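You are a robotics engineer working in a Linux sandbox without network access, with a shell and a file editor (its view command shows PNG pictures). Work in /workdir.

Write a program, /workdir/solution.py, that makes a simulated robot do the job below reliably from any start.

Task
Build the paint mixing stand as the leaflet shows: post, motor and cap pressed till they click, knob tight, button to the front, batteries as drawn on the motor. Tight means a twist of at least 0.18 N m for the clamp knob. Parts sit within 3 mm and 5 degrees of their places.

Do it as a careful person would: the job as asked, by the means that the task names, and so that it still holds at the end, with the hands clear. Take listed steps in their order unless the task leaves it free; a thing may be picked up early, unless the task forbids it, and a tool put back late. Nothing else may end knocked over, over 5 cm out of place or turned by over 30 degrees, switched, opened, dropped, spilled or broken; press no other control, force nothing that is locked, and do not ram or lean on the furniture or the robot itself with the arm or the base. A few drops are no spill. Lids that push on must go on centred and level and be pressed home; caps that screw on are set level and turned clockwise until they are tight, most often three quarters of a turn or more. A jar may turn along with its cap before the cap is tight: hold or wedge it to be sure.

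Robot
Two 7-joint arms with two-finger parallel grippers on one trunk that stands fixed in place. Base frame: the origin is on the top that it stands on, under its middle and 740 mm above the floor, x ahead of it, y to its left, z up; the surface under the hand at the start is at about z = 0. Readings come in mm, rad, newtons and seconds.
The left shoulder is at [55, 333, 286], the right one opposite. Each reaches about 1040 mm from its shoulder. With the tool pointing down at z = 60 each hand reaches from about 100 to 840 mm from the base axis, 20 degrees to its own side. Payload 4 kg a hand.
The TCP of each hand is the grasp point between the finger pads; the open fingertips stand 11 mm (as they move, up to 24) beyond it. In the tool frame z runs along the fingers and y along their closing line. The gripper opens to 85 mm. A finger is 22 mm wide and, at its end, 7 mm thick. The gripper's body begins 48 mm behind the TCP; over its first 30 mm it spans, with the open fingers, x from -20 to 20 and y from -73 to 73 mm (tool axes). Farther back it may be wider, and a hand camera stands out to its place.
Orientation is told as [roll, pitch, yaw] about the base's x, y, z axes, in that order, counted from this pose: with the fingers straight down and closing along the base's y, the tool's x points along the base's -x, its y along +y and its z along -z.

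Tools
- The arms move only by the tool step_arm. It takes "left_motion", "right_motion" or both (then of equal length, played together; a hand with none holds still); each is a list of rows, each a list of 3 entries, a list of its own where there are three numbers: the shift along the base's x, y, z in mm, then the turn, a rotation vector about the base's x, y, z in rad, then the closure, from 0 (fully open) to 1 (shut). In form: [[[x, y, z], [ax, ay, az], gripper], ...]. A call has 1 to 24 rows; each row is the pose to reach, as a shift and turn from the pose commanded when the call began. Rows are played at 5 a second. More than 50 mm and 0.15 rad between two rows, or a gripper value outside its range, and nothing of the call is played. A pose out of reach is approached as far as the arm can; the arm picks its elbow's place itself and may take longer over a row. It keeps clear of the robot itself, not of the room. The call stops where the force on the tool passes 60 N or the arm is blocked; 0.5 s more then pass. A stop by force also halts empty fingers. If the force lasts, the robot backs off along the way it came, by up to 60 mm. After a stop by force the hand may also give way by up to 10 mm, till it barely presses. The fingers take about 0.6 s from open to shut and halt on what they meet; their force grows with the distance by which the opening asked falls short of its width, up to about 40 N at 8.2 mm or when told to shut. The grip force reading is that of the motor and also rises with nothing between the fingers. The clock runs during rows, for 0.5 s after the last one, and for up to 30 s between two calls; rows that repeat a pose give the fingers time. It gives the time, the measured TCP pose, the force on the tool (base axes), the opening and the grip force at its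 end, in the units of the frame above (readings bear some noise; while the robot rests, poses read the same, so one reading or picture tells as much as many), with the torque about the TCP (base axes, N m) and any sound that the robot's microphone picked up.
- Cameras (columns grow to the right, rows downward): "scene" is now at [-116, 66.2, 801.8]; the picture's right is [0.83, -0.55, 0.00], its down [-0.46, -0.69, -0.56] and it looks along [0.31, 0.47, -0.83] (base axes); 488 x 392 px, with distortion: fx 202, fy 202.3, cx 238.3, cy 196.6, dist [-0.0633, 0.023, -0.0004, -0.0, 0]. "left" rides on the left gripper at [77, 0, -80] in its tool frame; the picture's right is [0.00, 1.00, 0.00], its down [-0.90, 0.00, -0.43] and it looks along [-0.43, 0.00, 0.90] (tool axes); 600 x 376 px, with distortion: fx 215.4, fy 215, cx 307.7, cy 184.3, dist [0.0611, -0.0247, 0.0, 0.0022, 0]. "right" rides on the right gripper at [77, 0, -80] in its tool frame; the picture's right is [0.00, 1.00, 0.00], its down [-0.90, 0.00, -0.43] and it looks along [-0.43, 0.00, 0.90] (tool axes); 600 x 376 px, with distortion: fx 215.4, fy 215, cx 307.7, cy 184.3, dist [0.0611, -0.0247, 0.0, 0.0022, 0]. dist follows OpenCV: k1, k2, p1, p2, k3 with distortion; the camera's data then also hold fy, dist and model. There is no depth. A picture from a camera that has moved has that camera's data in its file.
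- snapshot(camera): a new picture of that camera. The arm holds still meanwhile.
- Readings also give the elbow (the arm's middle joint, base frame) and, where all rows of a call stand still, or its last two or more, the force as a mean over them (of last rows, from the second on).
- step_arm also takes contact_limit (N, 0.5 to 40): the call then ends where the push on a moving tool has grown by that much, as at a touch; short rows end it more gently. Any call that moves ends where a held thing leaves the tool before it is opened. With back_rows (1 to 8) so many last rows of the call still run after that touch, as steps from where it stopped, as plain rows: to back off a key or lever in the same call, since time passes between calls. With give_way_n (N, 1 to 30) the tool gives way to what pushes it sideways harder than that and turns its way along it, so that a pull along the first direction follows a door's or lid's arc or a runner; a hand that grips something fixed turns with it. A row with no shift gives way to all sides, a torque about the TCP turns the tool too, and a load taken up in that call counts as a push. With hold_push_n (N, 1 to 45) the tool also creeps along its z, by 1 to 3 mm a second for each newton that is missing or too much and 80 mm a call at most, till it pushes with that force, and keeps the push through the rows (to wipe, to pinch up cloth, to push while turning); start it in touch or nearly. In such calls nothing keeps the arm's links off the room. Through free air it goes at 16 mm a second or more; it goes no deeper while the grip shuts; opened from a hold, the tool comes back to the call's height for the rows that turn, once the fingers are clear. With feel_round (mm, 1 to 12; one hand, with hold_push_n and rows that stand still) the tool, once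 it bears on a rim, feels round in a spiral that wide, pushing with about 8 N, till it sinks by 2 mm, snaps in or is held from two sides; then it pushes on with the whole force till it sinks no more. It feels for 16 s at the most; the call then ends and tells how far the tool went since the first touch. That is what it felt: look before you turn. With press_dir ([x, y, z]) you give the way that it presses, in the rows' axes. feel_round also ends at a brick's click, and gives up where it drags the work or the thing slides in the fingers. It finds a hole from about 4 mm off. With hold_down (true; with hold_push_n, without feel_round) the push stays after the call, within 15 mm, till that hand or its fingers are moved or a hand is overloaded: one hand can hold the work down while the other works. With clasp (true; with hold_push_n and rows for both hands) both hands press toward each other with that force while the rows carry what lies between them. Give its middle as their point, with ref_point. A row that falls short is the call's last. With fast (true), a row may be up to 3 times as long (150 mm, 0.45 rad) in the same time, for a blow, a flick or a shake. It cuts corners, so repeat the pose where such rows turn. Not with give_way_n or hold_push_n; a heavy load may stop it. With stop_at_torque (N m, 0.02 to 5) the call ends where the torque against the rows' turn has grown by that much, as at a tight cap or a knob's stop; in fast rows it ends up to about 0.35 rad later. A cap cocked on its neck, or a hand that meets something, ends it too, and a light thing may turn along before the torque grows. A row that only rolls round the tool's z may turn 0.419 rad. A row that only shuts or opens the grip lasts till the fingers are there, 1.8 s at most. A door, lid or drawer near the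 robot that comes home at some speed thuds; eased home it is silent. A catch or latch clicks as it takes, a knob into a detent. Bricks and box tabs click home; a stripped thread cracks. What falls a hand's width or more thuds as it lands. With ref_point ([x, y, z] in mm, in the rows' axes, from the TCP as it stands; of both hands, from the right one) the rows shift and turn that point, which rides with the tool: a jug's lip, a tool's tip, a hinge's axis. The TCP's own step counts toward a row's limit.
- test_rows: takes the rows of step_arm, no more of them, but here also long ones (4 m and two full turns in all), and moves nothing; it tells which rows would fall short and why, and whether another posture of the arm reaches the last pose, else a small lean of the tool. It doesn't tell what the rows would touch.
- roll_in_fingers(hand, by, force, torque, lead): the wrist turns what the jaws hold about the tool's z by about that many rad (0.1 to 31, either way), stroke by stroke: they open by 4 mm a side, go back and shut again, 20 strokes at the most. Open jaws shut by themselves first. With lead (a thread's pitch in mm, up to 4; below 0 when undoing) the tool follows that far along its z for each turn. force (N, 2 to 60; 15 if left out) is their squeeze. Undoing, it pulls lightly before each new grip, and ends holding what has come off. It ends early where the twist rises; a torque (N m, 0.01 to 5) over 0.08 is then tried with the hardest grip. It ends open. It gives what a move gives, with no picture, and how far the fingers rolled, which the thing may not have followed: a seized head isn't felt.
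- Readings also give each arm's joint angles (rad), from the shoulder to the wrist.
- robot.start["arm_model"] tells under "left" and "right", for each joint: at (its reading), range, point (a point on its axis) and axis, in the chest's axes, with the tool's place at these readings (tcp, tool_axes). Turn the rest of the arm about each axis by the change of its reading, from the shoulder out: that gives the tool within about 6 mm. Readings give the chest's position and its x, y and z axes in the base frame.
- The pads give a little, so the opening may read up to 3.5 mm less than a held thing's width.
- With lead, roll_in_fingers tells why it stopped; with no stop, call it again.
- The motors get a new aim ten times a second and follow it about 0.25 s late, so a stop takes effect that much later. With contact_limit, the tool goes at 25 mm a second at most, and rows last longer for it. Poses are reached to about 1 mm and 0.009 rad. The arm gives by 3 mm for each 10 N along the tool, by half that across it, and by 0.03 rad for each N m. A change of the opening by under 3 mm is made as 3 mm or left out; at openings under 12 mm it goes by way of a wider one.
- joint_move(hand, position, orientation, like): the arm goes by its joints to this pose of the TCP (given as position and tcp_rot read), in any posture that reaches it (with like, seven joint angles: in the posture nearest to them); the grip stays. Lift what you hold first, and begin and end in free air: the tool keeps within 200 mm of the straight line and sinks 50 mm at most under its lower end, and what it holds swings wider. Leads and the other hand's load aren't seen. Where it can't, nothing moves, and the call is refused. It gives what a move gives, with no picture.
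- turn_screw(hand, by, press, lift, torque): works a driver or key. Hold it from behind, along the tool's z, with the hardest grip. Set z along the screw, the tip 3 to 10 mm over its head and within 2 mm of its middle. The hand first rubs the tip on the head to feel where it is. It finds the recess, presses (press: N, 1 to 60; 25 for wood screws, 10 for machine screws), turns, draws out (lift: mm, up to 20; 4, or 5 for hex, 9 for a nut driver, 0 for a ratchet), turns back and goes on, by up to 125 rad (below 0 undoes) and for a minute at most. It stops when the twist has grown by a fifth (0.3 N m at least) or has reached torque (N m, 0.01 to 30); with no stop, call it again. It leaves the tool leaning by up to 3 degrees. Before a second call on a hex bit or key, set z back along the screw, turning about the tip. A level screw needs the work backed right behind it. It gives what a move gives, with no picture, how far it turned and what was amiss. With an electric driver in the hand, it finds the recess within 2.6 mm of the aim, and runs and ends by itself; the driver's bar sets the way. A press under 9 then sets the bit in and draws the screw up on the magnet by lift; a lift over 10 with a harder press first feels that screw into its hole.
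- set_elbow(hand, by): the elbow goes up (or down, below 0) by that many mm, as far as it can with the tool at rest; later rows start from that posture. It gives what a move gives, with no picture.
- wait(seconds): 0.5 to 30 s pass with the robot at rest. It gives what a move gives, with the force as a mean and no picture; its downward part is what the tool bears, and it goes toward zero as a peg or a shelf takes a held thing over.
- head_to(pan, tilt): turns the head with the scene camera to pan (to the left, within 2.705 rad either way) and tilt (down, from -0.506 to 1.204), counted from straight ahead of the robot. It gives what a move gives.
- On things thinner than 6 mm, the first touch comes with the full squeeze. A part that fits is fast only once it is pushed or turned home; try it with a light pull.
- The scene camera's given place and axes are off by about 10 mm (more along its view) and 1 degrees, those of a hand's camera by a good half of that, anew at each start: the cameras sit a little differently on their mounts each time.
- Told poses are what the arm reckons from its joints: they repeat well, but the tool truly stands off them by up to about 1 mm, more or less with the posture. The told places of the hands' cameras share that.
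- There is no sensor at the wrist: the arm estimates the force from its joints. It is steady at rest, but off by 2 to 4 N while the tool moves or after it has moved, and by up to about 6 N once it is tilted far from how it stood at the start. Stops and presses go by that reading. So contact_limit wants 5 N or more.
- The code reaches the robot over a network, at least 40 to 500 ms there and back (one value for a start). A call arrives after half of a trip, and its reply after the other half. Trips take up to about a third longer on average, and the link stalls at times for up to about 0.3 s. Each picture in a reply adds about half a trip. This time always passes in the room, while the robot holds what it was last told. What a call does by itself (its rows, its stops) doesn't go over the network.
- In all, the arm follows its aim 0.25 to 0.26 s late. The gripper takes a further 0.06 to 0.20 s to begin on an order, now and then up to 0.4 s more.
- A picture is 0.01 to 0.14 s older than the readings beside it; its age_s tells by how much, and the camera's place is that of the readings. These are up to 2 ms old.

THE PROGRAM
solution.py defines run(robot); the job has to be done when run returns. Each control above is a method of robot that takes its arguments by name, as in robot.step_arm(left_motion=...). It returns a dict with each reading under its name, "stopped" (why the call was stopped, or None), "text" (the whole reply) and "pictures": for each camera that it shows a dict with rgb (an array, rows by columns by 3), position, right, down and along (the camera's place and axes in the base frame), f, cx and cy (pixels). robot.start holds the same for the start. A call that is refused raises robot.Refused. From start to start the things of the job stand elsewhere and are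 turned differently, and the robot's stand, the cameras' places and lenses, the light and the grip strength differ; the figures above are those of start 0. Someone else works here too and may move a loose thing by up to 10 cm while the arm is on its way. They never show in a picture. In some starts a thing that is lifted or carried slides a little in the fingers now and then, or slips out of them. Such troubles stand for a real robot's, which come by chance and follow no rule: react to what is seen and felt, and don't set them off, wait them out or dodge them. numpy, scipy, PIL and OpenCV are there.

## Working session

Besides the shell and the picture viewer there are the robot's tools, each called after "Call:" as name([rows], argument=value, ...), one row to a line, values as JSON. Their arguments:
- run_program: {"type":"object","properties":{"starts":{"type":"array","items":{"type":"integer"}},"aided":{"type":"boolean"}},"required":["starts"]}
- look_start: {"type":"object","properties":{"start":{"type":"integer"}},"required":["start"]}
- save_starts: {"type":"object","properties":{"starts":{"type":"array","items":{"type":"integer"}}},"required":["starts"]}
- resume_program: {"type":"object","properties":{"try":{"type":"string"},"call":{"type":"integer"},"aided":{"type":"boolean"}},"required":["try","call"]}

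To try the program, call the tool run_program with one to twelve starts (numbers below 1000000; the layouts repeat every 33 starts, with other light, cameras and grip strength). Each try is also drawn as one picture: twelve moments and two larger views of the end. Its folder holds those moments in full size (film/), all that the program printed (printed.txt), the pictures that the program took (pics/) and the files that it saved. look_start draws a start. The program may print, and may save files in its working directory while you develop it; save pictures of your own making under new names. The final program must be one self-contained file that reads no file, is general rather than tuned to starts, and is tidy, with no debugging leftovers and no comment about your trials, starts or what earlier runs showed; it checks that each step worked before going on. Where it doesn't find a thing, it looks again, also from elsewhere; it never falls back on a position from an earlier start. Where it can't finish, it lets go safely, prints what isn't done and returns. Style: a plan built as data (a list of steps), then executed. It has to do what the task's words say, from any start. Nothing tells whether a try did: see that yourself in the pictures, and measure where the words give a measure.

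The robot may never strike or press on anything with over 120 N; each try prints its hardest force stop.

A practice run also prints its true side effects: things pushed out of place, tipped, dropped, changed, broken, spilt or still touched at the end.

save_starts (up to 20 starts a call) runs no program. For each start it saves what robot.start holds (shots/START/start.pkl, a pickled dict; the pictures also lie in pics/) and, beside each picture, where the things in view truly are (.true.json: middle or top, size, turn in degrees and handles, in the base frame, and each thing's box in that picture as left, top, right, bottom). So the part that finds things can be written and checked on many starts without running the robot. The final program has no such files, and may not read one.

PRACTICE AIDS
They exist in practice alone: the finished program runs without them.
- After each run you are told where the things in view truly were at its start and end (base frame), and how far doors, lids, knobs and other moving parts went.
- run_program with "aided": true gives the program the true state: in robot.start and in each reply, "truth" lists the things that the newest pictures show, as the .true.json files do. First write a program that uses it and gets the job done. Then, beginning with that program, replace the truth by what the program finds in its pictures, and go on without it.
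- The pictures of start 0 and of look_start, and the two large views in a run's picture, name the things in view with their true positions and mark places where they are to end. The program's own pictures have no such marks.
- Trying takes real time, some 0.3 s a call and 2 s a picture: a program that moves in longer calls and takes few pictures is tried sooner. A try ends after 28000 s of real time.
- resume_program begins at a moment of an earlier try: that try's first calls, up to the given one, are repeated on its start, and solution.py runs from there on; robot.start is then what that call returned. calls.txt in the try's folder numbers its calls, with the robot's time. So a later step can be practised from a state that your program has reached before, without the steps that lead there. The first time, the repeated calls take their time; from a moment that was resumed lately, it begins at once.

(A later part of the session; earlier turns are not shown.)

```bash
cd /workdir && cat src/a_geom.py src/b_body.py src/c_parts.py
```

```text
import collections
import contextlib
import copy
import functools
import itertools
import math
from dataclasses import dataclass, field
from typing import Callable

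import cv2
import numpy as np
from scipy import ndimage
from scipy.spatial import cKDTree
from scipy.spatial.transform import Rotation

# ----------------------------------------------------------------------------
# Poses: 4 x 4 matrices, millimetres
# ----------------------------------------------------------------------------

X, Y, Z = np.eye(3)
TOOL_DOWN = np.diag([-1.0, 1.0, -1.0])


def unit(v):
    return v / np.maximum(np.linalg.norm(v, axis=-1, keepdims=True), 1e-12)


def pose(position=(0, 0, 0), axes=None):
    T = np.eye(4)
    T[:3, 3] = position
    if axes is not None:
        T[:3, :3] = axes
    return T


def shift(x=0.0, y=0.0, z=0.0):
    return pose((x, y, z))


def turn(axis, degrees):
    return pose(axes=cv2.Rodrigues(np.asarray(axis, float) * math.radians(degrees))[0])


def nudge(v):
    """The pose of a shift v[:3] and a rotation vector v[3:]."""
    return pose(v[:3], cv2.Rodrigues(np.asarray(v[3:], float))[0])


def inverse(T):
    return pose(-T[:3, :3].T @ T[:3, 3], T[:3, :3].T)


def apply(T, points):
    return np.asarray(points, float) @ T[:3, :3].T + T[:3, 3]


def rotation_between(A, B):
    """The rotation vector, in base axes, that turns pose A into pose B."""
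    return Rotation.from_matrix(B[:3, :3] @ A[:3, :3].T).as_rotvec()


def gap(A, B):
    """How far two poses are apart: (mm, degrees)."""
    return (float(np.linalg.norm(A[:3, 3] - B[:3, 3])),
            math.degrees(np.linalg.norm(rotation_between(A, B))))


def blend(A, B, t):
    return pose(A[:3, 3] + t * (B[:3, 3] - A[:3, 3]),
                cv2.Rodrigues(rotation_between(A, B) * t)[0] @ A[:3, :3])


def heading(T):
    return math.degrees(math.atan2(T[1, 0], T[0, 0]))


def upright(T):
    """The same place and heading, without any lean."""
    return shift(*T[:3, 3]) @ turn(Z, heading(T))


def lean(T):
    """Degrees between a pose's z axis and the vertical."""
    return math.degrees(math.acos(np.clip(T[2, 2], -1, 1)))


# ----------------------------------------------------------------------------
# Shapes: solids lofted through rings of points
# ----------------------------------------------------------------------------

def rectangle(sx, sy, z, x=0.0, y=0.0):
    return np.array([[x + a * sx / 2, y + b * sy / 2, z] for a, b in ((1, -1), (1, 1), (-1, 1), (-1, -1))])


def circle(diameter, z, x=0.0, y=0.0, sides=24):
    a = np.arange(sides) * 2 * math.pi / sides
    r = diameter / 2 * (2 / (1 + math.cos(math.pi / sides)) if sides > 8 else 1)
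    return np.c_[x + r * np.cos(a), y + r * np.sin(a), np.full(sides, float(z))]


def hexalobe(diameter, depth, z, sides=36):
    a = np.arange(sides) * 2 * math.pi / sides
    r = diameter / 2 + depth * np.cos(6 * a)
    return np.c_[r * np.cos(a), r * np.sin(a), np.full(sides, float(z))]


def squircle(sx, sy, z, power, sides=24):
    a = np.arange(sides) * 2 * math.pi / sides
    xy = np.c_[np.cos(a), np.sin(a)]
    return np.c_[np.sign(xy) * np.abs(xy) ** (2 / power) * [sx / 2, sy / 2], np.full(sides, float(z))]


def slab(sx, sy, low, high, radius):
    """The rings of a box whose upper and lower edges are rounded."""
    arc = [(radius * (1 - math.cos(a)), radius * (1 - math.sin(a))) for a in np.radians([0, 30, 60, 90])]
    return ([rectangle(sx - 2 * inset, sy - 2 * inset, low + drop) for inset, drop in arc[::-1]]
            + [rectangle(sx - 2 * inset, sy - 2 * inset, high - drop) for inset, drop in arc])


class Shape:
    """Triangles with colours (to tell what hides what) and edges (to be matched to pictures)."""

    def __init__(self):
        self.triangles = np.zeros((0, 3, 3))
        self.colours = []
        self.ends = np.zeros((0, 2, 3))
        self.normals = np.zeros((0, 2, 3))
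        self.sharp = np.zeros(0, bool)

    def add_edge(self, a, b, n1, n2, sharp):
        self.ends = np.concatenate([self.ends, [[a, b]]])
        self.normals = np.concatenate([self.normals, [[n1, n2]]])
        self.sharp = np.append(self.sharp, sharp)

    def add_face(self, corners, colour):
        fan = [[corners[0], corners[k], corners[k + 1]] for k in range(1, len(corners) - 1)]
        self.triangles = np.concatenate([self.triangles, fan])
        self.colours += [colour] * len(fan)

    def loft(self, rings, colour, bottom=True, top=True, plain=()):
        """Joins rings that run anticlockwise, outside first from the bottom up.

        The colour is one name or one for each band. Rings listed in plain carry no edges."""
        n, bands = len(rings[0]), len(rings) - 1
        colours = [colour] * bands if isinstance(colour, str) else colour
        normals = []
        for low, high, paint in zip(rings, rings[1:], colours):
            low2, high2 = np.roll(low, -1, 0), np.roll(high, -1, 0)
            normals.append(unit(np.cross(high2 - low, high - low2)))
            for k in range(n):
                self.add_face([low[k], low2[k], high2[k], high[k]], paint)
                before, after = normals[-1][k - 1], normals[-1][k]
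                if abs(high[k][2] - low[k][2]) > 1e-6:
                    self.add_edge(low[k], high[k], before, after, before @ after < 0.8)
        if bottom:
            self.add_face(rings[0][::-1], colours[0])
        if top:
            self.add_face(rings[-1], colours[-1])
        sides = [np.tile(-Z if bottom else Z, (n, 1))] + normals + [np.tile(Z, (n, 1))]
        paints = [colours[0]] + list(colours) + [colours[-1]]
        for j, ring in enumerate(rings):
            if j not in plain:
                for k in range(n):
                    n1, n2 = sides[j][k], sides[j + 1][k]
                    self.add_edge(ring[k], ring[(k + 1) % n], n1, n2, n1 @ n2 < 0.8 or paints[j] != paints[j + 1])
        return self

    def outline(self, ring, normal):
        """An edge drawn on a face: the rim of a hole or of a mark."""
        for a, b in zip(ring, np.roll(ring, -1, 0)):
            self.add_edge(a, b, normal, normal, True)
        return self

    def join(self, other, T=np.eye(4)):
        self.triangles = np.concatenate([self.triangles, apply(T, other.triangles)])
        self.colours = self.colours + other.colours
        self.ends = np.concatenate([self.ends, apply(T, other.ends)])
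        self.normals = np.concatenate([self.normals, other.normals @ T[:3, :3].T])
        self.sharp = np.concatenate([self.sharp, other.sharp])
        return self


def hidden(eye, points, triangles, margin=0.6):
    """Which points have one of the triangles between them and the eye."""
    if len(triangles) == 0 or len(points) == 0:
        return np.zeros(len(points), bool)
    corners = triangles - eye
    normal = np.cross(corners[:, 1] - corners[:, 0], corners[:, 2] - corners[:, 0])
    depth = np.einsum('ij,ij->i', normal, corners[:, 0])
    facing = depth < -1e-9
    corners, normal, depth = corners[facing], normal[facing], depth[facing]
    rays = points - eye
    reach = np.linalg.norm(rays, axis=1, keepdims=True)
    rays = rays / reach
    inside = (rays @ normal.T) * (reach - margin) < depth
    for k in range(3):
        inside &= rays @ unit(np.cross(corners[:, k], corners[:, (k + 1) % 3])).T < 1e-7
    return inside.any(axis=1)


# ----------------------------------------------------------------------------
# Solids: plain bodies, to keep clear of
# ----------------------------------------------------------------------------

class Solid:
    """A prism with rounded corners that stands along the z axis of pose T."""

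    def __init__(self, sx, sy, low, high, x=0.0, y=0.0, corner=0.0, T=np.eye(4)):
        self.pose = T @ shift(x, y, (low + high) / 2)
        self.half = np.array([sx, sy, high - low]) / 2
        self.corner = corner

    def distance(self, points):
        q = np.abs((points - self.pose[:3, 3]) @ self.pose[:3, :3]) - self.half
        a, b, up = q[..., 0] + self.corner, q[..., 1] + self.corner, q[..., 2]
        side = np.hypot(np.maximum(a, 0), np.maximum(b, 0)) + np.minimum(np.maximum(a, b), 0) - self.corner
        return np.hypot(np.maximum(side, 0), np.maximum(up, 0)) + np.minimum(np.maximum(side, up), 0)

    def skin(self, spacing):
        """Points all over the surface."""
        lines = [np.linspace(-h, h, max(2, math.ceil(2 * h / spacing) + 1)) for h in self.half]
        grid = np.stack(np.meshgrid(*lines, indexing='ij'), -1).reshape(-1, 3)
        points = grid[(np.abs(grid) > self.half - 1e-6).any(1)]
        core = np.clip(points[:, :2], self.corner - self.half[:2], self.half[:2] - self.corner)
        out = points[:, :2] - core
        points[:, :2] = core + unit(out) * np.minimum(np.linalg.norm(out, axis=1, keepdims=True), self.corner)
        return apply(self.pose, points)


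def rod(diameter, low, high, x=0.0, y=0.0, T=np.eye(4)):
    return Solid(diameter, diameter, low, high, x, y, diameter / 2, T)


def distance_to(solids, points):
    return np.min([solid.distance(points) for solid in solids], axis=0)


class Cloud:
    """Points with margins, in small groups so that groups far from everything can be skipped."""

    def __init__(self, points, margins):
        self.points, self.margins = points, margins
        _, group = np.unique(np.floor(points / 36 + 0.5), axis=0, return_inverse=True)
        self.group = group.ravel()
        count = np.bincount(self.group)
        self.centres = np.stack([np.bincount(self.group, axis) / count for axis in points.T], 1)
        self.radii = np.zeros(len(count))
        np.maximum.at(self.radii, self.group, np.linalg.norm(points - self.centres[self.group], axis=1) + margins)

    def clearance(self, poses, distance, enough):
        """The least distance from these points, at each of the poses, to what distance() measures."""
        R, t = poses[:, :3, :3], poses[:, :3, 3]
        centres = self.centres @ R.transpose(0, 2, 1) + t[:, None]
        rough = distance(centres.reshape(-1, 3), enough + self.radii.max()).reshape(centres.shape[:2])
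        least = np.minimum((rough + self.radii).min(1), enough)
        at, point = np.nonzero(((rough - self.radii < enough) & (least > -5)[:, None])[:, self.group])
        points = np.einsum('nij,nj->ni', R[at], self.points[point]) + t[at]
        np.minimum.at(least, at, distance(points, enough + self.margins.max()) - self.margins[point])
        return least
# ----------------------------------------------------------------------------
# The robot's own body
# ----------------------------------------------------------------------------

FULL_OPENING = 85.0
WRIST_BEHIND = 309.5
LINK_RADIUS = 60.0


def fingertip(opening):
    """How far the fingertips stand beyond the TCP."""
    return math.sqrt(57.49 ** 2 - (opening / 2 - 5.7) ** 2) - 33


def finger_link(start, end, thick, wide):
    """A bar between two points of the tool's y-z plane."""
    dy, dz = np.subtract(end, start)
    T = shift(0, *start) @ turn(X, -math.degrees(math.atan2(dy, dz)))
    return Solid(wide, thick, -3, math.hypot(dy, dz) + 3, T=T)


@functools.lru_cache(maxsize=None)
def gripper(opening):
    """The gripper's solids in the tool frame: pads, links and body."""
    half, tip = opening / 2, fingertip(opening)
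    swing = math.radians(33.2) - math.atan2(half - 5.7, tip + 33)
    knuckle = np.array([30.6 + 31.7 * math.cos(swing), -83.5 + 31.7 * math.sin(swing)])
    heel, spur = np.array([half + 7, tip - 44]), np.array([half + 25.5, tip - 50])
    pads, links = [], []
    for side in (1, -1):
        pads += [Solid(22, 7, tip - 37.5, tip, y=side * (half + 3.5)),
                 Solid(15, 5.5, tip - 40, tip - 7, y=side * (half + 9.75))]
        bars = [((12.7, -77), heel, 12, 39), (heel, spur, 11, 27), (spur + (0, 2), knuckle, 13, 27),
                ((30.6, -83), knuckle, 12, 14)]
        links += [finger_link(np.multiply(a, (side, 1)), np.multiply(b, (side, 1)), *size) for a, b, *size in bars]
    body = [Solid(36, 56, -80, -48), Solid(64, 84, -99, -76, corner=25), rod(76, -200, -99),
            rod(92, -WRIST_BEHIND, -200), Solid(26, 34, -120, -80, x=-44), Solid(30, 36, -112, -82, x=81),
            Solid(40, 24, -128, -102, x=55), Solid(50, 94, -162, -140, x=60)]
    return pads, links, body


@functools.lru_cache(maxsize=None)
def gripper_cloud(opening):
    skins = [(solid.skin(spacing), margin)
             for solids, spacing, margin in zip(gripper(opening), (6, 11, 17), (0.0, 2.0, 6.0)) for solid in solids]
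    return Cloud(np.concatenate([skin for skin, _ in skins]),
                 np.concatenate([np.full(len(skin), margin) for skin, margin in skins]))


HAND_SPHERES = np.array([[0, 0, -5, 55], [0, 0, -70, 75], [75, 0, -100, 32], [50, 0, -150, 58], [0, 0, -150, 45],
                         [0, 0, -205, 52], [0, 0, -260, 52]], float)

TRUNK = ([rod(100, 0, 235, 60, y) for y in (330, -330)]
         + [rod(112, 0, 60), Solid(190, 66, 60, 112, x=-38, corner=15),
            Solid(56, 44, 0, 700, T=shift(-10, 0, 100) @ turn(Y, -7)), rod(190, 730, 880, x=-100)])
SHOULDERS = [rod(146, 235, 340, 60, y) for y in (330, -330)]
# ----------------------------------------------------------------------------
# The kit: each part in its own frame, z up from its foot, the front towards -y
# ----------------------------------------------------------------------------

@dataclass(eq=False)
class Grip:
    """Where the tool stands, in a part's frame, to hold it across a width."""
    tool: np.ndarray
    width: float
    fits: bool
    cost: float


def grips(width, point, depth, yaws, pitches, fits_up_to=180, cost=0.0):
    """Grips that reach depth past a point, from above or pitched about the closing line.

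    Those pitched by fits_up_to degrees at most are good for fitting the part, the others only for moving it."""
    return [Grip(shift(*point) @ turn(Z, yaw) @ turn(Y, pitch) @ pose(axes=TOOL_DOWN)
                 @ shift(z=depth - 8 * abs(math.sin(math.radians(2 * pitch))) - fingertip(width)),
                 width, abs(pitch) <= fits_up_to, cost)
            for yaw in yaws for pitch in pitches]


def end_grips(width, floor, pitches, past=math.inf, fits=True, cost=0.0, T=np.eye(4)):
    """Grips on a round end: the fingers come down to z = floor and reach so far past the axis at most."""
    found = []
    for pitch in pitches:
        cos, sin = math.cos(math.radians(pitch)), abs(math.sin(math.radians(pitch)))
        short = max(min(11 * cos, 4.5 * cos / max(sin, 0.01)), 22 * cos - past)
        tip = shift(np.sign(pitch) * (short - 11 * cos), 0, floor + 11 * sin)
        found.append(Grip(T @ tip @ turn(Y, pitch) @ pose(axes=TOOL_DOWN) @ shift(z=-fingertip(width)), width, fits, cost))
    return found


def both_ways(*pitches):
    return sorted({sign * pitch for pitch in pitches for sign in (1, -1)})


@dataclass(eq=False)
class Kind:
    """A kind of part. Its twin is a turn that keeps its outline but changes the colour in its telltale.

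    It is laid out in one of its rests; after a fall it may also lie in one of its odd rests.
    Its guises are the shapes in which it may show at one pose: a knurled part is handled as a round one."""
    name: str
    shape: Shape
    solids: list
    rests: list = field(default_factory=lambda: [np.eye(4)])
    symmetry: int = 1
    grips: list = field(default_factory=list)
    squeeze: float = 20.0
    level: bool = False
    twin: np.ndarray = None
    telltale: Solid = None
    guises: list = None
    odd_rests: list = field(default_factory=list)

    def __post_init__(self):
        self.guises = self.guises or [self.shape]
        self.spins = np.array([turn(Z, 360 * k / self.symmetry) for k in range(self.symmetry)])
        self.skin = np.concatenate([solid.skin(7) for solid in self.solids])
        self.cloud = Cloud(self.skin, np.zeros(len(self.skin)))
        self.middle = (self.skin.min(0) + self.skin.max(0)) / 2
        self.radius = float(np.linalg.norm(self.skin - self.middle, axis=1).max())
        self.rests = [self.on_table(rest) for rest in self.rests + self.odd_rests]
        self.grips = [grip for grip in self.grips if self.room_in(grip) > 0.5]

    def on_table(self, R):
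        """The part turned by R, its middle over the origin and its lowest point at z = 0."""
        x, y, _ = apply(R, self.middle)
        return shift(-x, -y, -apply(R, self.shape.triangles)[..., 2].min()) @ R

    def room_in(self, grip):
        """How far the part stays from all of the gripper but its pads."""
        _, links, body = gripper(round(grip.width))
        return distance_to(links + body, apply(inverse(grip.tool), self.skin)).min()


ROUND = 24
UPRIGHT, END_OVER_END = np.eye(4), shift(z=50) @ turn(X, 180)


def base_kind():
    shape = Shape().loft(slab(183, 109.6, 1, 17.9, 2.8), 'slate')
    shape.loft([rectangle(32.5, 32.5, 18, -60), rectangle(32.5, 32.5, 47.8, -60), rectangle(20.6, 20.6, 47.8, -60),
                rectangle(20.6, 20.6, 18.1, -60)], 'slate', bottom=False, top=False, plain=(3,))
    shape.loft([circle(61.9, 18, 40), circle(61.9, 25.8, 40), circle(53.5, 25.8, 40), circle(53.5, 18.1, 40)],
               'slate', bottom=False, top=False)
    kind = Kind('base', shape, [Solid(185, 112, 0, 18), Solid(33, 33, 18, 48, x=-60), rod(61, 18, 26, x=40)])
    kind.rests = [UPRIGHT]
    return kind


def post_kind():
    sizes = [(17, 0), (19.95, 1.2), (19.95, 99.9), (32.1, 105.7), (32.1, 109.8), (14.25, 109.8), (14.25, 121), (11, 123.2)]
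    shape = Shape().loft([rectangle(side, side, z) for side, z in sizes], 'steel', plain=(0,))
    shape.loft([circle(5.7, 123.2, sides=12), circle(5.7, 136, sides=12)], 'steel', bottom=False)
    solids = [Solid(20, 20, 0, 106), Solid(32.2, 32.2, 103, 110), Solid(14.4, 14.4, 110, 123), rod(6, 123, 136)]
    return Kind('post', shape, solids, [UPRIGHT, turn(X, 86.7)], 4,
                grips(14.4, (0, 0, 116), 4.5, [0], [0]) + grips(14.4, (0, 0, 116), 4.5, [0], both_ways(12, 24), cost=0.4)
                + grips(20, (0, 0, 70), 12, [0], both_ways(45, 57, 70), cost=0.5)
                + grips(20, (0, 0, 78), 8.5, [0], both_ways(80, 90, 105, 120), cost=0.5))


def beaker_kind():
    shape = Shape().loft([circle(49.6, 0), circle(58.2, 78.2), circle(56, 78.2), circle(51, 35)],
                         'green', top=False, plain=(2, 3))
    shape.add_face(circle(51, 35), 'paint')
    return Kind('beaker', shape, [rod(55, 0, 40), rod(58.7, 40, 78)], [UPRIGHT], ROUND,
                grips(57.2, (0, 0, 64), 12, [0], both_ways(0, 15, 30, 45)), squeeze=2.6, level=True)


def arm_kind():
    shape = Shape().loft([rectangle(140.2, 41.2, 0), rectangle(140.2, 41.2, 14.1)], 'slate')
    shape.outline(rectangle(15.1, 15.1, 14.1, -50.5), Z).outline(rectangle(15.1, 15.1, 0, -50.5), -Z)
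    shape.loft([circle(27, 14.1, 49.5), circle(27, 20.3, 49.5)], 'slate', bottom=False)
    shape.outline(circle(17.5, 20.3, 49.5), Z).outline(circle(17.5, 0, 49.5), -Z)
    holds = [grip for x in (0, -18, 18, -36, 36, -54, 54) for grip in grips(
        41.7, (x, 0, 7), 4.3, [0, 180], both_ways(0, 15, 30, 45), 180 if -20 < x < 20 else -1, abs(x) / 40)]
    holds += [grip for x in (0, -30, 30) for grip in grips(41.7, (x, 0, 7), -2, [0, 180], both_ways(135), fits_up_to=0)]
    return Kind('arm', shape, [Solid(140, 41.5, 0, 14.3), rod(27, 14.3, 20.5, x=49.5)], [UPRIGHT], 1, holds,
                odd_rests=[turn(Y, -3.3) @ turn(X, 180), turn(Y, 90), turn(Y, -90)])


def knob_kind():
    def shape(lobes):
        foot = Shape().loft([circle(25.5, 0), circle(25.5, 5.7)], 'black', top=False, plain=(1,))
        sizes = ((30.4, 5.7), (30.4, 16), (28.9, 17.3), (25.4, 17.9))
        return foot.loft([hexalobe(diameter, lobes, z) for diameter, z in sizes], 'black')

    holds = end_grips(30.2, 6.5, [0]) + end_grips(30.2, 3, both_ways(15, 30, 45), 13, fits=False)
    holds += end_grips(30.2, 3, both_ways(0, 22, 45), 13, fits=False, T=shift(z=19) @ turn(X, 180))
    holds += grips(30.2, (0, 0, 11), 9, [0], both_ways(90), fits_up_to=0)
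    return Kind('knob', shape(0), [rod(31, 0, 19)], [UPRIGHT], ROUND, holds, odd_rests=[turn(X, 180), turn(X, 90)],
                guises=[Shape().join(shape(0.72), turn(Z, yaw)) for yaw in range(0, 60, 12)])


def whisk_kind():
    shape = Shape().loft([circle(22.9, 117.9), circle(22.9, 130.3), circle(21, 131.3)], 'white')
    shape.loft([circle(5, 131.3, sides=12), circle(5, 141.5, sides=12)], 'steel', bottom=False, plain=(0,))
    shape.loft([circle(diameter, z, sides=12) for diameter, z in ((9.1, 42), (9.1, 48.5), (5, 48.5), (5, 117.9))],
               'white', top=False, plain=(2, 3))
    return Kind('whisk', shape, [rod(14, 0, 118), rod(23, 118, 131), rod(6, 131, 142)], [turn(X, 88)], ROUND,
                end_grips(23, 120.5, [0]) + end_grips(23, 119.7, both_ways(12, 24))
                + end_grips(23, 119.5, both_ways(45, 57), 9.7, cost=0.5)
                + grips(23, (0, 0, 124), 9.5, [0], both_ways(90), fits_up_to=0)
                + grips(23, (0, 0, 122), 11, [0], both_ways(115), fits_up_to=0))


def motor_kind():
    shape = Shape().loft([circle(36.1, 0), circle(36.4, 33.3), squircle(40.8, 27.2, 63.9, 8)], 'white',
                         top=False, plain=(1, 2)).outline(circle(27.7, 0), -Z)
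    shape.loft([rectangle(41.7, 25.7, 63.9), rectangle(41.7, 25.7, 93.1)], 'slate')
    shape.loft([rectangle(36.2, 20.2, 93.1), rectangle(36.2, 20.2, 102.1)], 'slate', bottom=False)
    front = turn(X, 90)
    shape.add_face(apply(front, rectangle(36.6, 25.4, 13.5, y=79.4)), 'print')
    shape.join(Shape().loft([circle(11.5, z, y=47.5, sides=12) for z in (15, 19)], 'orange', bottom=False, plain=(0,)), front)
    solids = [rod(36, 0, 40), Solid(40, 33, 40, 64, corner=12), Solid(42, 26, 64, 94), Solid(37.4, 22, 94, 102)]
    holds = (grips(42, (0, 0, 80), 10, [90, -90], both_ways(0, 15, 30), fits_up_to=0)
             + grips(42, (0, 0, 77), 11, [90, -90], both_ways(45, 57, 70), fits_up_to=0)
             + grips(42, (0, 0, 77), 7, [90, -90], both_ways(85, 100, 115, 130), fits_up_to=0)
             + grips(26, (0, 0, 80), 10, [0, 180], both_ways(45, 60, 90, 120), fits_up_to=0, cost=0.3)
             + grips(36.2, (0, 0, 17), 12, [0, 90, 180, -90], both_ways(70, 95, 120, 145), fits_up_to=0, cost=0.3))
    return Kind('motor', shape, solids, [UPRIGHT, turn(X, 99.2), turn(X, 93) @ turn(Z, 180)], 1, holds,
                twin=turn(Z, 180), telltale=Solid(30, 2, 69, 90, y=13),
                odd_rests=[turn(X, 87.5) @ turn(Z, side) for side in (90, -90)])


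def battery_kind():
    shape = Shape().loft([circle(13.5, z, sides=16) for z in (0, 34.1, 47.8)], ['teal', 'red'], False, False)
    shape.add_face(circle(13.5, 0, sides=16)[::-1], 'steel')
    shape.add_face(circle(13.5, 47.8, sides=16), 'steel')
    holds = grips(13.7, (0, 0, 25), 5.3, [0], both_ways(90), fits_up_to=0)
    for T in (UPRIGHT, END_OVER_END):
        holds += end_grips(13.7, 40, both_ways(0, 15), T=T) + end_grips(13.7, 39.5, both_ways(28), cost=0.4, T=T)
        holds += end_grips(13.7, 30, both_ways(15, 30), fits=False, T=T)
        holds += end_grips(13.7, 22, both_ways(45, 60), 5.3, fits=False, T=T)
    return Kind('battery', shape, [rod(13.8, 0, 50)], [UPRIGHT, turn(X, 90)], ROUND, holds,
                twin=END_OVER_END, telltale=rod(15, 36, 45), odd_rests=[turn(X, 180)])


def cap_kind():
    sizes = ((36.8, 20.6, 21), (36.8, 20.6, 0), (42.1, 25.7, 0), (42.1, 25.7, 24))
    shape = Shape().loft([rectangle(*size) for size in sizes], 'slate')
    holds = []
    for width, yaw, cost in ((26, 0, 0.0), (42, 90, 0.2)):
        holds += grips(width, (0, 0, 15), 7, [yaw], both_ways(0, 15, 30), fits_up_to=0, cost=cost)
        holds += grips(width, (0, 0, 12), 9, [yaw], both_ways(45, 135), fits_up_to=0, cost=cost)
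        holds += grips(width, (0, 0, 12), 6, [yaw], both_ways(90) + [180], fits_up_to=0, cost=cost)
    return Kind('cap', shape, [Solid(42, 26, 0, 24.5)], [UPRIGHT], 2, holds,
                odd_rests=[turn(X, 180), turn(X, 90), turn(Y, 90)])


def holder_kind():
    shape = Shape().loft([rectangle(140, 60, 0), rectangle(140, 60, 23.2)], 'wood')
    shape.loft([circle(28.2, 23.2, 47.1), circle(28.2, 147.5, 47.1)], 'white', bottom=False)
    return Kind('holder', shape, [Solid(140, 60, 0, 23.6), rod(28, 23.6, 148, x=47)])


def leaflet_kind():
    board = shift(y=-96.3) @ turn(X, 60)
    shape = Shape().outline(apply(board, rectangle(421.5, 305.6, 0, y=152.8)), board[:3, 2])
    shape.add_face(apply(board, rectangle(421.5, 20, 0, y=10)), 'white')
    shape.add_face(apply(board, rectangle(421.5, 285.6, 0, y=162.8)), 'print')
    return Kind('leaflet', shape, [Solid(421, 306, -5, 0, y=153, T=board), Solid(421, 193, 0, 5),
                                   Solid(300, 150, -70, 0, y=125, T=board)])


BASE, POST, BEAKER, ARM, KNOB = base_kind(), post_kind(), beaker_kind(), arm_kind(), knob_kind()
WHISK, MOTOR, BATTERY, CAP, HOLDER = whisk_kind(), motor_kind(), battery_kind(), cap_kind(), holder_kind()
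LEAFLET = leaflet_kind()

IN_HOLDER = {WHISK: [shift(47.1, 0, 30)], BATTERY: [shift(x, 0, 6) @ END_OVER_END for x in (-5, -47)]}
```

```bash
cd /workdir && cat src/d_view.py src/e_kin.py src/f_world.py src/g_hand.py
```

```text
# ----------------------------------------------------------------------------
# Pictures, and fitting shapes to their edges
# ----------------------------------------------------------------------------

CAMERA_MOUNT = pose((77, 0, -80), np.array(
    [[0, -math.cos(0.445), -math.sin(0.445)], [1, 0, 0], [0, -math.sin(0.445), math.cos(0.445)]]))
BALL = unit(np.array(list(itertools.product((-1, -0.4, 0.4, 1), repeat=3))))


class View:
    """One picture of a hand's camera, with its lens and the robot as it stood."""

    def __init__(self, picture, side, tool, opening, spheres):
        self.smooth = cv2.GaussianBlur(np.asarray(picture['rgb'], np.float32), (0, 0), 0.6)
        self.focal = np.array([picture['f'], picture.get('fy', picture['f'])], float)
        self.centre = np.array([picture['cx'], picture['cy']], float)
        self.dist = np.array(picture.get('dist', np.zeros(5)), float)
        self.camera = tool @ CAMERA_MOUNT
        self.side, self.tool, self.opening, self.spheres = side, tool, opening, spheres
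        self.blocked = np.zeros(self.smooth.shape[:2], bool)
        self.paints = None

    def mount(self, correction, margin):
        """Corrects the camera's pose, and blocks out the robot with a margin in mm."""
        self.camera = self.tool @ CAMERA_MOUNT @ correction
        pads, links, body = gripper(round(min(self.opening, FULL_OPENING)))
        hulls = [apply(self.tool, solid.skin(12))[:, None] + margin * BALL[::3] for solid in pads + links + body[:2]]
        self.blocked = self.cover(hulls + [sphere[:3] + (sphere[3] + margin) * BALL for sphere in self.spheres])
        return self

    def block_out(self, hulls):
        """Gives up the pixels in and round convex bodies."""
        self.blocked = self.blocked | ndimage.binary_dilation(self.cover(hulls), iterations=5)

    def cover(self, hulls):
        """The pixels in which convex bodies show, each given by points."""
        mask = np.zeros(self.smooth.shape[:2], np.uint8)
        for hull in hulls:
            local = apply(inverse(self.camera), hull.reshape(-1, 3))
            local = local[local[:, 2] > 5]
            if len(local) > 2:
                cv2.fillConvexPoly(mask, cv2.convexHull(np.rint(self.pixels(local)).astype(np.int32)), 1)
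        return mask > 0

    def pixels(self, local):
        """Pixels of points given in the camera's own frame."""
        depth = np.maximum(local[..., 2], 1.0)
        x, y = local[..., 0] / depth, local[..., 1] / depth
        r = np.minimum(x * x + y * y, 3.2)
        k1, k2, p1, p2, k3 = self.dist
        gain = 1 + r * (k1 + r * (k2 + r * k3))
        a, b = np.clip(x, -2, 2), np.clip(y, -2, 2)
        u = x * gain + 2 * p1 * a * b + p2 * (r + 2 * a * a)
        v = y * gain + p1 * (r + 2 * b * b) + 2 * p2 * a * b
        return np.stack([u, v], -1) * self.focal + self.centre

    def project(self, points, camera=None):
        """Pixels of base-frame points, and whether each lies in the clear part of the picture."""
        local = apply(inverse(self.camera if camera is None else camera), points)
        uv = self.pixels(local)
        height, width = self.blocked.shape
        u, v = np.rint(uv[..., 0]).astype(int), np.rint(uv[..., 1]).astype(int)
        seen = (local[..., 2] > 15) & (u > 2) & (u < width - 3) & (v > 2) & (v < height - 3)
        seen &= ~self.blocked[np.clip(v, 0, height - 1), np.clip(u, 0, width - 1)]
        return uv, seen

    def sample(self, image, uv):
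        flat = np.asarray(uv, np.float32).reshape(-1, 2)
        padded = np.pad(flat, ((0, -len(flat) % 512), (0, 0))).reshape(-1, 512, 2)
        values = cv2.remap(image, padded, None, cv2.INTER_LINEAR, borderMode=cv2.BORDER_REPLICATE)
        return values.reshape((-1,) + image.shape[2:])[:len(flat)].reshape(uv.shape[:-1] + image.shape[2:])


@dataclass
class Marks:
    """Points on the visible edges of a shape, each with the picture's edges found across it."""
    edge: np.ndarray
    along: np.ndarray
    points: np.ndarray
    normal: np.ndarray
    found: np.ndarray
    strength: np.ndarray
    weight: np.ndarray


def mark_edges(view, camera, shape, T, reach, screens=None, spacing=5.0):
    """Looks for picture edges within reach pixels of the shape's edges at pose T."""
    to_camera = inverse(camera) @ T
    eye = inverse(to_camera)[:3, 3]
    facing = np.einsum('ekj,ej->ek', shape.normals, eye - shape.ends.mean(1)) > 0
    shown = np.flatnonzero(np.where(shape.sharp, facing.any(1), facing[:, 0] != facing[:, 1]))
    ends = view.pixels(apply(to_camera, shape.ends[shown]))
    length = np.minimum(np.linalg.norm(ends[:, 1] - ends[:, 0], axis=1), 400)
    count = np.where(length > 1.2, np.maximum(1, np.rint(length / spacing)), 0).astype(int)
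    edge = np.repeat(shown, count)
    along = (np.arange(len(edge)) - np.repeat(np.cumsum(count) - count, count) + 0.5) / np.repeat(count, count)
    span = np.repeat(length / np.maximum(count, 1), count)
    direction = shape.ends[edge, 1] - shape.ends[edge, 0]
    points = shape.ends[edge, 0] + along[:, None] * direction
    uv, keep = view.project(apply(T, points), camera)
    keep[keep] = ~hidden(eye, points[keep], shape.triangles)
    if screens is not None:
        keep[keep] = ~hidden(camera[:3, 3], apply(T, points[keep]), screens, margin=1.5)
    if not keep.any():
        return None
    edge, along, points, uv, span, direction = (a[keep] for a in (edge, along, points, uv, span, direction))
    tangent = unit(view.pixels(apply(to_camera, points + 0.1 * unit(direction))) - uv)
    normal = tangent[:, ::-1] * [1, -1]

    offsets = np.arange(-math.ceil(reach) - 1.5, math.ceil(reach) + 1.6, 0.5)
    sideways = np.linspace(-0.4, 0.4, 5)[None, :, None] * span[:, None, None] * tangent[:, None]
    grid = uv[:, None, None] + sideways[:, :, None] + offsets[None, None, :, None] * normal[:, None, None]
    profile = view.sample(view.smooth, grid).mean(1)
    slope = np.linalg.norm(profile[:, 2:] - profile[:, :-2], axis=2)
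    left, middle, right = slope[:, :-2], slope[:, 1:-1], slope[:, 2:]
    peak = np.where((middle >= left) & (middle > right), middle, 0)
    place = offsets[2:-2] + 0.25 * (left - right) / np.minimum(left - 2 * middle + right, -1e-6)
    best = np.argsort(-peak, axis=1)[:, :4]
    found = np.take_along_axis(place, best, 1) + np.einsum('ij,ij->i', uv, normal)[:, None]

    between = uv[None] - uv[:, None]
    across = np.abs(np.einsum('ijk,ik->ij', between, normal))
    crowded = ((np.abs(np.einsum('ijk,ik->ij', between, tangent)) < 0.6 * spacing)
               & (np.abs(tangent @ tangent.T) > 0.9) & (across > 0.7) & (across < 2.6) & (edge[None] != edge[:, None])
               & (np.abs(np.einsum('ijk,ik->ij', between, tangent)) < 3 * across))
    weight = np.minimum(span / spacing, 1.0) * np.where(crowded.any(1), 0.15, 1.0)
    return Marks(edge, along, points, normal, found, np.take_along_axis(peak, best, 1), weight)


def match(marks, uv, spread):
    """For marks now lying at uv: the offset to the likeliest picture edge, and how far to trust it."""
    offset = marks.found - np.einsum('ij,ij->i', uv, marks.normal)[:, None]
    clear = marks.strength ** 2 / (marks.strength ** 2 + 5.0 ** 2)
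    likely = clear * (marks.strength + 1e-6) ** 0.3 * np.exp(-0.5 * (offset / spread) ** 2)
    pick = np.argmax(likely, axis=1)[:, None]
    offset, clear = np.take_along_axis(offset, pick, 1)[:, 0], np.take_along_axis(clear, pick, 1)[:, 0]
    return offset, clear * np.exp(-0.5 * (offset / spread) ** 2)


class Unknown:
    """A pose to be found: thought to be T, give or take sigma (mm, degrees) along and about the axes of a frame on it."""

    def __init__(self, T, sigma, frame=np.eye(4)):
        self.origin, self.back = T @ frame, inverse(frame)
        self.scale = np.r_[sigma[:3], np.radians(sigma[3:])].astype(float)
        self.x = np.zeros(6)

    @property
    def frame(self):
        return self.origin @ nudge(self.x * self.scale)

    @property
    def pose(self):
        return self.frame @ self.back


def chained(unknowns, start=np.eye(4)):
    return functools.reduce(np.matmul, [unknown.pose for unknown in unknowns], start)


@dataclass
class Sighting:
    """A shape in a view. Its pose is that of the places, one upon the other, seen from the carrier.

    The errors are unknown moves of the camera."""
    view: View
    shape: Shape
    places: tuple
    screens: np.ndarray = None
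    errors: tuple = ()
    carrier: np.ndarray = field(default_factory=lambda: np.eye(4))
    marks: Marks = None
    support: float = 0.0
    count: float = 0.0

    @property
    def camera(self):
        return chained(self.errors, self.view.camera)

    def linearise(self, spread):
        """The marks' offsets from the picture's edges, their weights, and their slopes for each unknown."""
        marks, from_carrier = self.marks, inverse(self.camera) @ self.carrier
        local = apply(chained(self.places, from_carrier), marks.points)
        uv = self.view.pixels(local)
        across = np.einsum('ikj,ij->ik', self.view.pixels(local[:, None] + 0.01 * np.eye(3)) - uv[:, None],
                           marks.normal) / 0.01
        slopes = []
        for k, place in enumerate(self.places):
            frame = chained(self.places[:k], from_carrier) @ place.frame
            slopes.append(np.c_[across @ frame[:3, :3], np.cross(local - frame[:3, 3], across) @ frame[:3, :3]] * place.scale)
        slopes += [-np.c_[across, np.cross(local, across)] * error.scale for error in self.errors]
        offset, trust = match(marks, uv, spread)
        self.support, self.count = marks.weight @ match(marks, uv, 0.8)[1], marks.weight.sum()
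        return offset, marks.weight * trust / max(spread, 0.6) ** 2, np.concatenate(slopes, 1)


def adjust(sightings, reaches):
    """Moves the unknowns till the shapes' edges lie on those of the pictures. Returns the share that do."""
    unknowns = list(dict.fromkeys(u for s in sightings for u in s.places + s.errors))
    for reach in reaches:
        for s in sightings:
            s.marks = mark_edges(s.view, s.camera, s.shape, chained(s.places, s.carrier), reach, s.screens)
            s.support = s.count = 0.0
        for spread in np.geomspace(0.7 * reach, 0.3 * reach, 4):
            information, pull = np.eye(6 * len(unknowns)), -np.concatenate([u.x for u in unknowns])
            for s in (s for s in sightings if s.marks):
                offset, weight, slope = s.linearise(spread)
                index = np.concatenate([6 * unknowns.index(u) + np.arange(6) for u in s.places + s.errors])
                information[np.ix_(index, index)] += slope.T @ (slope * weight[:, None])
                pull[index] += slope.T @ (weight * offset)
            for unknown, step in zip(unknowns, np.linalg.solve(information, pull).reshape(-1, 6)):
                unknown.x = unknown.x + step
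    return sum(s.support for s in sightings) / max(sum(s.count for s in sightings), 1e-6)
# ----------------------------------------------------------------------------
# The arms' kinematics
# ----------------------------------------------------------------------------

class Chain:
    """One arm's joints, for many postures at a time."""

    def __init__(self, model, chest):
        self.at = np.array(model['at'], float)
        self.low, self.high = np.array(model['range'], float).T
        self.points = apply(chest, model['point'])
        self.axes = unit(np.array(model['axis'], float)) @ chest[:3, :3].T
        axes = Rotation.from_matrix(np.array(model['tool_axes'], float).T).as_matrix()
        self.tool = chest @ pose(model['tcp'], axes)
        self.cross = np.array([np.cross(np.eye(3), axis) for axis in self.axes])
        self.shoulder = self.points[1]

    def forward(self, q):
        """The tool's poses, and each joint's point and axis."""
        R, t = np.tile(np.eye(3), (len(q), 1, 1)), np.zeros((len(q), 3))
        points, axes = [], []
        for angle, point, axis, K in zip((q - self.at).T, self.points, self.axes, self.cross):
            points.append(R @ point + t)
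            axes.append(R @ axis)
            R = R @ (np.eye(3) + np.sin(angle)[:, None, None] * K + (1 - np.cos(angle))[:, None, None] * (K @ K))
            t = points[-1] - R @ point
        T = np.tile(np.eye(4), (len(q), 1, 1))
        T[:, :3, :3], T[:, :3, 3] = R @ self.tool[:3, :3], R @ self.tool[:3, 3] + t
        return T, np.stack(points, 1), np.stack(axes, 1)

    def solve(self, goals, q, rounds=4):
        """The postures nearest to q that reach the goals, and whether they do."""
        for k in range(rounds + 1):
            T, points, axes = self.forward(q)
            twist = Rotation.from_matrix(goals[:, :3, :3] @ T[:, :3, :3].transpose(0, 2, 1)).as_rotvec()
            error = np.c_[(goals[:, :3, 3] - T[:, :3, 3]) / 300, twist]
            if k == rounds:
                return q, np.linalg.norm(error, axis=1) < 6e-3
            J = np.concatenate([np.cross(axes, T[:, None, :3, 3] - points) / 300, axes], 2)
            step = (J @ np.linalg.solve(J.transpose(0, 2, 1) @ J + 2e-4 * np.eye(6), error[..., None]))[..., 0]
            q = q + step / np.maximum(1, np.abs(step).max(1, keepdims=True) / 0.5)

    def postures(self, goals):
        """Elbow-up postures that reach the goals, and whether they do."""
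        wrist = wrist_of(goals) - self.shoulder
        upper, fore = (np.linalg.norm(self.points[k + 2] - self.points[k]) for k in (1, 3))
        far = np.linalg.norm(wrist, axis=1)
        q = np.zeros((len(goals), 7))
        q[:, 3] = np.arccos(np.clip((far ** 2 - upper ** 2 - fore ** 2) / (2 * upper * fore), -0.99, 0.99))
        q[:, 1] = np.arccos(wrist[:, 2] / far) - np.arctan2(fore * np.sin(q[:, 3]), upper + fore * np.cos(q[:, 3]))
        q[:, 0] = np.arctan2(wrist[:, 1], wrist[:, 0]) * np.sign(self.axes[0][2])
        _, _, axes = self.forward(q)
        forearm = axes[:, 4] * np.sign(self.axes[6] @ self.tool[:3, 2])
        q[:, 5] = np.arccos(np.clip(np.einsum('ij,ij->i', forearm, goals[:, :3, 2]), -1, 1))
        q[:, 4] = angle_about(axes[:, 4], axes[:, 5], np.cross(forearm, goals[:, :3, 2]))
        T, _, axes = self.forward(q)
        q[:, 6] = angle_about(axes[:, 6], T[:, :3, 0], goals[:, :3, 0])
        q, reached = self.solve(goals, q)
        q[:, 6] = (q[:, 6] + math.pi) % (2 * math.pi) - math.pi
        return q, reached

    def slack(self, q):
        """How far each posture is from its nearest joint stop, or from a stretched elbow or wrist."""
        room = np.minimum(q - self.low, self.high - q)
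        room[:, 3] = np.minimum(3 * room[:, 3], q[:, 3] - 0.3)
        room[:, 5] = 2 * np.minimum(room[:, 5], q[:, 5])
        room[:, 6] *= 0.8
        return room.min(1)

    def links(self, q):
        """Centres of spheres that cover the upper arm and the forearm."""
        _, points, _ = self.forward(q)
        shoulder, elbow, wrist = (points[:, [k]] for k in (1, 3, 5))
        share = np.linspace(0, 1, 7)[1:, None]
        return np.concatenate([shoulder + share * (elbow - shoulder), elbow + share * (wrist - elbow)], 1)

    def spheres(self, q, with_hand=True):
        """Rows of centre and radius that cover the arm in one posture."""
        links = self.links(q[None])[0]
        hand = apply(self.forward(q[None])[0][0], HAND_SPHERES[:, :3])
        arm = np.c_[links, np.full(len(links), LINK_RADIUS)]
        return np.r_[arm, np.c_[hand, HAND_SPHERES[:, 3]]] if with_hand else arm


def wrist_of(tools):
    return tools[..., :3, 3] - tools[..., :3, 2] * WRIST_BEHIND


def angle_about(axis, a, b):
    return np.arctan2(np.einsum('ij,ij->i', axis, np.cross(a, b)), np.einsum('ij,ij->i', a, b))


def tool_pose(position, yaw=0.0, pitch=0.0, roll=0.0):
    return shift(*position) @ turn(Z, yaw) @ turn(Y, pitch) @ turn(X, roll) @ pose(axes=TOOL_DOWN)
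# ----------------------------------------------------------------------------
# What stands on the table
# ----------------------------------------------------------------------------

CELL = 10.0
GRID_LOW, GRID_HIGH = np.array([-80.0, -520.0]), np.array([720.0, 800.0])
TALLEST, NEAREST_WALL = 275.0, 645.0


@dataclass
class Joint:
    """How a fitted thing sits on its parent: at a seat, with some play (mm, degrees) about a pivot of its own."""
    parent: 'Thing'
    seat: np.ndarray
    pivot: np.ndarray
    play: tuple


@dataclass(eq=False)
class Thing:
    kind: Kind
    pose: np.ndarray
    fitted: bool = False
    joint: Joint = None

    @property
    def middle(self):
        return apply(self.pose, self.kind.middle)

    def hulls(self):
        return [apply(self.pose, solid.skin(10)) for solid in self.kind.solids]


class Clutter:
    """All that is not part of the kit: a height over each cell of the table, and the wall at its far edge."""

    def __init__(self, heights, bare):
        self.heights, self.bare = heights, bare
        rows = np.flatnonzero(ndimage.binary_opening(bare).any(1))
        self.wall = max(GRID_LOW[0] + CELL * (rows.max(initial=0) + 1), NEAREST_WALL)
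        levels = (np.arange(45) + 0.5) * CELL
        filled = levels < heights[..., None]
        away = ndimage.distance_transform_edt(~filled) - 0.5 if filled.any() else np.full(filled.shape, 99.0)
        self.field = (away * CELL).astype(np.float32)

    @staticmethod
    def cells():
        lines = [np.arange(low + CELL / 2, high, CELL) for low, high in zip(GRID_LOW, GRID_HIGH)]
        return np.stack(np.meshgrid(*lines, indexing='ij'), -1)

    @classmethod
    def unknown(cls):
        shape = cls.cells().shape[:2]
        return cls(np.full(shape, TALLEST), np.zeros(shape, bool))

    def distance(self, points):
        index = (points - np.r_[GRID_LOW, 0]) / CELL - 0.5
        above = np.maximum(points[:, 2] - CELL * self.field.shape[2], 0)
        away = ndimage.map_coordinates(self.field, index.T, order=1, mode='nearest') + above
        return np.minimum(away, self.wall - points[:, 0])


@dataclass
class World:
    things: list
    clutter: Clutter
    spheres: np.ndarray = field(default_factory=lambda: np.zeros((0, 4)))

    def without(self, *gone):
        return World([thing for thing in self.things if thing not in gone], self.clutter, self.spheres)

    def plus(self, *more):
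        return World(self.things + list(more), self.clutter, self.spheres)

    def among(self, spheres):
        return World(self.things, self.clutter, spheres)

    def distance(self, points, enough, trunk=TRUNK + SHOULDERS):
        """How far points are from everything, exact up to enough; the table's height is known best."""
        least = np.minimum(self.clutter.distance(points), 2.5 * points[:, 2])
        bodies = [(thing.middle, thing.kind.radius, thing.pose, thing.kind.solids) for thing in self.things]
        bodies += [(solid.pose[:3, 3], np.linalg.norm(solid.half), np.eye(4), [solid]) for solid in trunk]
        square = np.einsum('ij,ij->i', points, points)
        for middle, radius, T, solids in bodies:
            near = np.flatnonzero(square - 2 * points @ middle + middle @ middle < (radius + enough) ** 2)
            if len(near):
                least[near] = np.minimum(least[near], distance_to(solids, apply(inverse(T), points[near])))
        for *middle, radius in self.spheres:
            away = np.sqrt(np.maximum(square - 2 * points @ middle + np.dot(middle, middle), 0))
            least = np.minimum(least, away - radius)
        return least

    def free_spots(self, count):
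        """Places on the bare table that lie farthest from all things, and apart from each other."""
        cells = Clutter.cells()
        room = ndimage.distance_transform_edt(self.clutter.bare) * CELL
        points = np.c_[cells.reshape(-1, 2), np.zeros(room.size)]
        for thing in self.things:
            outline = apply(thing.pose, thing.kind.skin)[::3, :2]
            room = np.minimum(room, cKDTree(outline).query(points[:, :2])[0].reshape(room.shape))
        room = np.minimum(room, distance_to(TRUNK, points + 20 * Z).reshape(room.shape) - 25)
        merit = np.where(room > 38, np.minimum(room, 100) - 0.15 * np.abs(cells[..., 0] - 270), -np.inf)
        merit[(cells[..., 0] < 130) | (cells[..., 0] > 480) | (cells[..., 1] < -220)] = -np.inf
        spots = []
        while len(spots) < count and np.isfinite(merit.max()):
            best = np.unravel_index(np.argmax(merit), merit.shape)
            spots.append(cells[best])
            merit[np.linalg.norm(cells - cells[best], axis=-1) < 70] = -np.inf
        return spots
# ----------------------------------------------------------------------------
# Moving a hand
# ----------------------------------------------------------------------------

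ROW_MM, ROW_DEGREES, CALL_ROWS = 44.0, 7.8, 22


class Setback(Exception):
    """Something went wrong that another attempt may put right."""


def expect_free(stopped):
    if stopped:
        raise Setback(f'a move was stopped: {stopped}')


class Link:
    """The robot, with its newest readings and the number of clicks heard so far."""

    def __init__(self, robot):
        self.robot, self.readings, self.clicks = robot, dict(robot.start), 0

    def call(self, control, **arguments):
        try:
            reply = getattr(self.robot, control)(**arguments)
        except self.robot.Refused as refusal:
            raise Setback(f'{control} was refused: {refusal}') from refusal
        self.readings.update(reply)
        self.clicks += any(line.startswith('heard') and ('snap' in line or 'click' in line)
                           for line in reply['text'].splitlines())
        return reply


def line(A, B):
    mm, degrees = gap(A, B)
    return np.array([blend(A, B, t) for t in np.linspace(0, 1, 2 + int(max(mm / 15, degrees / 4)))])


def paced(leg, pace):
    """Runs of rows along a leg of poses; each run starts and ends gently and fits into one call."""
    steps = np.array([gap(A, B) for A, B in zip(leg, leg[1:])]).reshape(-1, 2) / [ROW_MM, ROW_DEGREES] / pace
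    along = np.r_[0, np.cumsum(steps.max(1))]
    if along[-1] < 1e-3:
        return []
    runs = math.ceil(along[-1] / (CALL_ROWS - 2))
    rows = np.arange(math.ceil(along[-1] / runs + 1.6))
    speed = np.minimum(np.minimum(rows + 1, len(rows) - rows) / 2.5, 1)
    marks = (np.arange(runs)[:, None] + np.cumsum(speed) / speed.sum()) * along[-1] / runs
    index = np.minimum(np.interp(marks, along, np.arange(len(leg))), len(leg) - 1 - 1e-9)
    return [[blend(leg[int(i)], leg[int(i) + 1], i % 1) for i in run] for run in index]


@dataclass
class Load:
    """A thing in the fingers: its pose in the tool frame as last measured and as expected, and where it came from."""
    thing: Thing
    grasp: np.ndarray
    expected: np.ndarray
    origin: np.ndarray
    carry: 'Carry'


class Hand:
    def __init__(self, link, side):
        self.link, self.side = link, side
        chest = pose(link.readings['chest position'], np.array(link.readings['chest axes'], float).T)
        self.chain = Chain(link.readings['arm_model'][side], chest)
        self.aim, self.asked = self.tool, min(self.opening, FULL_OPENING)
        self.load = None

    def read(self, name):
        return np.array(self.link.readings[f'{self.side}_{name}'], float)

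    @property
    def tool(self):
        return pose(self.read('position'), Rotation.from_euler('xyz', self.read('tcp_rot')).as_matrix() @ TOOL_DOWN)

    @property
    def joints(self):
        return self.read('joint angles')

    @property
    def opening(self):
        return float(self.read('width'))

    @property
    def holding(self):
        return self.opening > self.asked + 1

    def command(self, control, **arguments):
        """A control that moves this hand in a way of its own."""
        reply = self.link.call(control, hand=self.side, **arguments)
        self.aim = self.tool
        return reply

    def play(self, poses, **options):
        """One call through the poses. Returns why it stopped early, or None."""
        closure = 1 - self.asked / FULL_OPENING
        rows = [[(T[:3, 3] - self.aim[:3, 3]).tolist(), rotation_between(self.aim, T).tolist(), closure] for T in poses]
        stopped = self.link.call('step_arm', **{f'{self.side}_motion': rows}, **options)['stopped']
        astray = stopped or 'hold_push_n' in options or gap(poses[-1], self.tool)[0] > 2.5
        self.aim = self.tool if astray else blend(poses[-1], self.tool, 0.3)
        return stopped

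    def follow(self, legs, pace=1.0, **options):
        """Goes along the legs. Returns why it stopped early, or None."""
        calls = [[]]
        for run in (run for leg in legs for run in paced(leg, pace)):
            if len(calls[-1]) + len(run) > CALL_ROWS:
                calls.append([])
            calls[-1] += run
        for poses in filter(None, calls):
            stopped = self.play(poses, **options)
            if stopped:
                return stopped
        return None

    def go(self, goal, pace=1.0, **options):
        return self.follow([line(self.aim, goal)], pace, **options)

    def stay(self, rows=2, **options):
        return self.play([self.aim] * rows, **options)

    def press(self, force, rows, **options):
        """Pushes straight down for a while."""
        return self.stay(rows, hold_push_n=force, press_dir=[0.0, 0.0, -1.0], **options)

    def open_to(self, opening):
        opening = float(np.clip(opening, 0, FULL_OPENING))
        if abs(opening - self.asked) > 1:
            self.asked = opening
            for _ in range(4):
                self.stay()
                if abs(self.opening - opening) < 1.5 or (self.holding and self.read('finger_force') > 4):
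                    break
```

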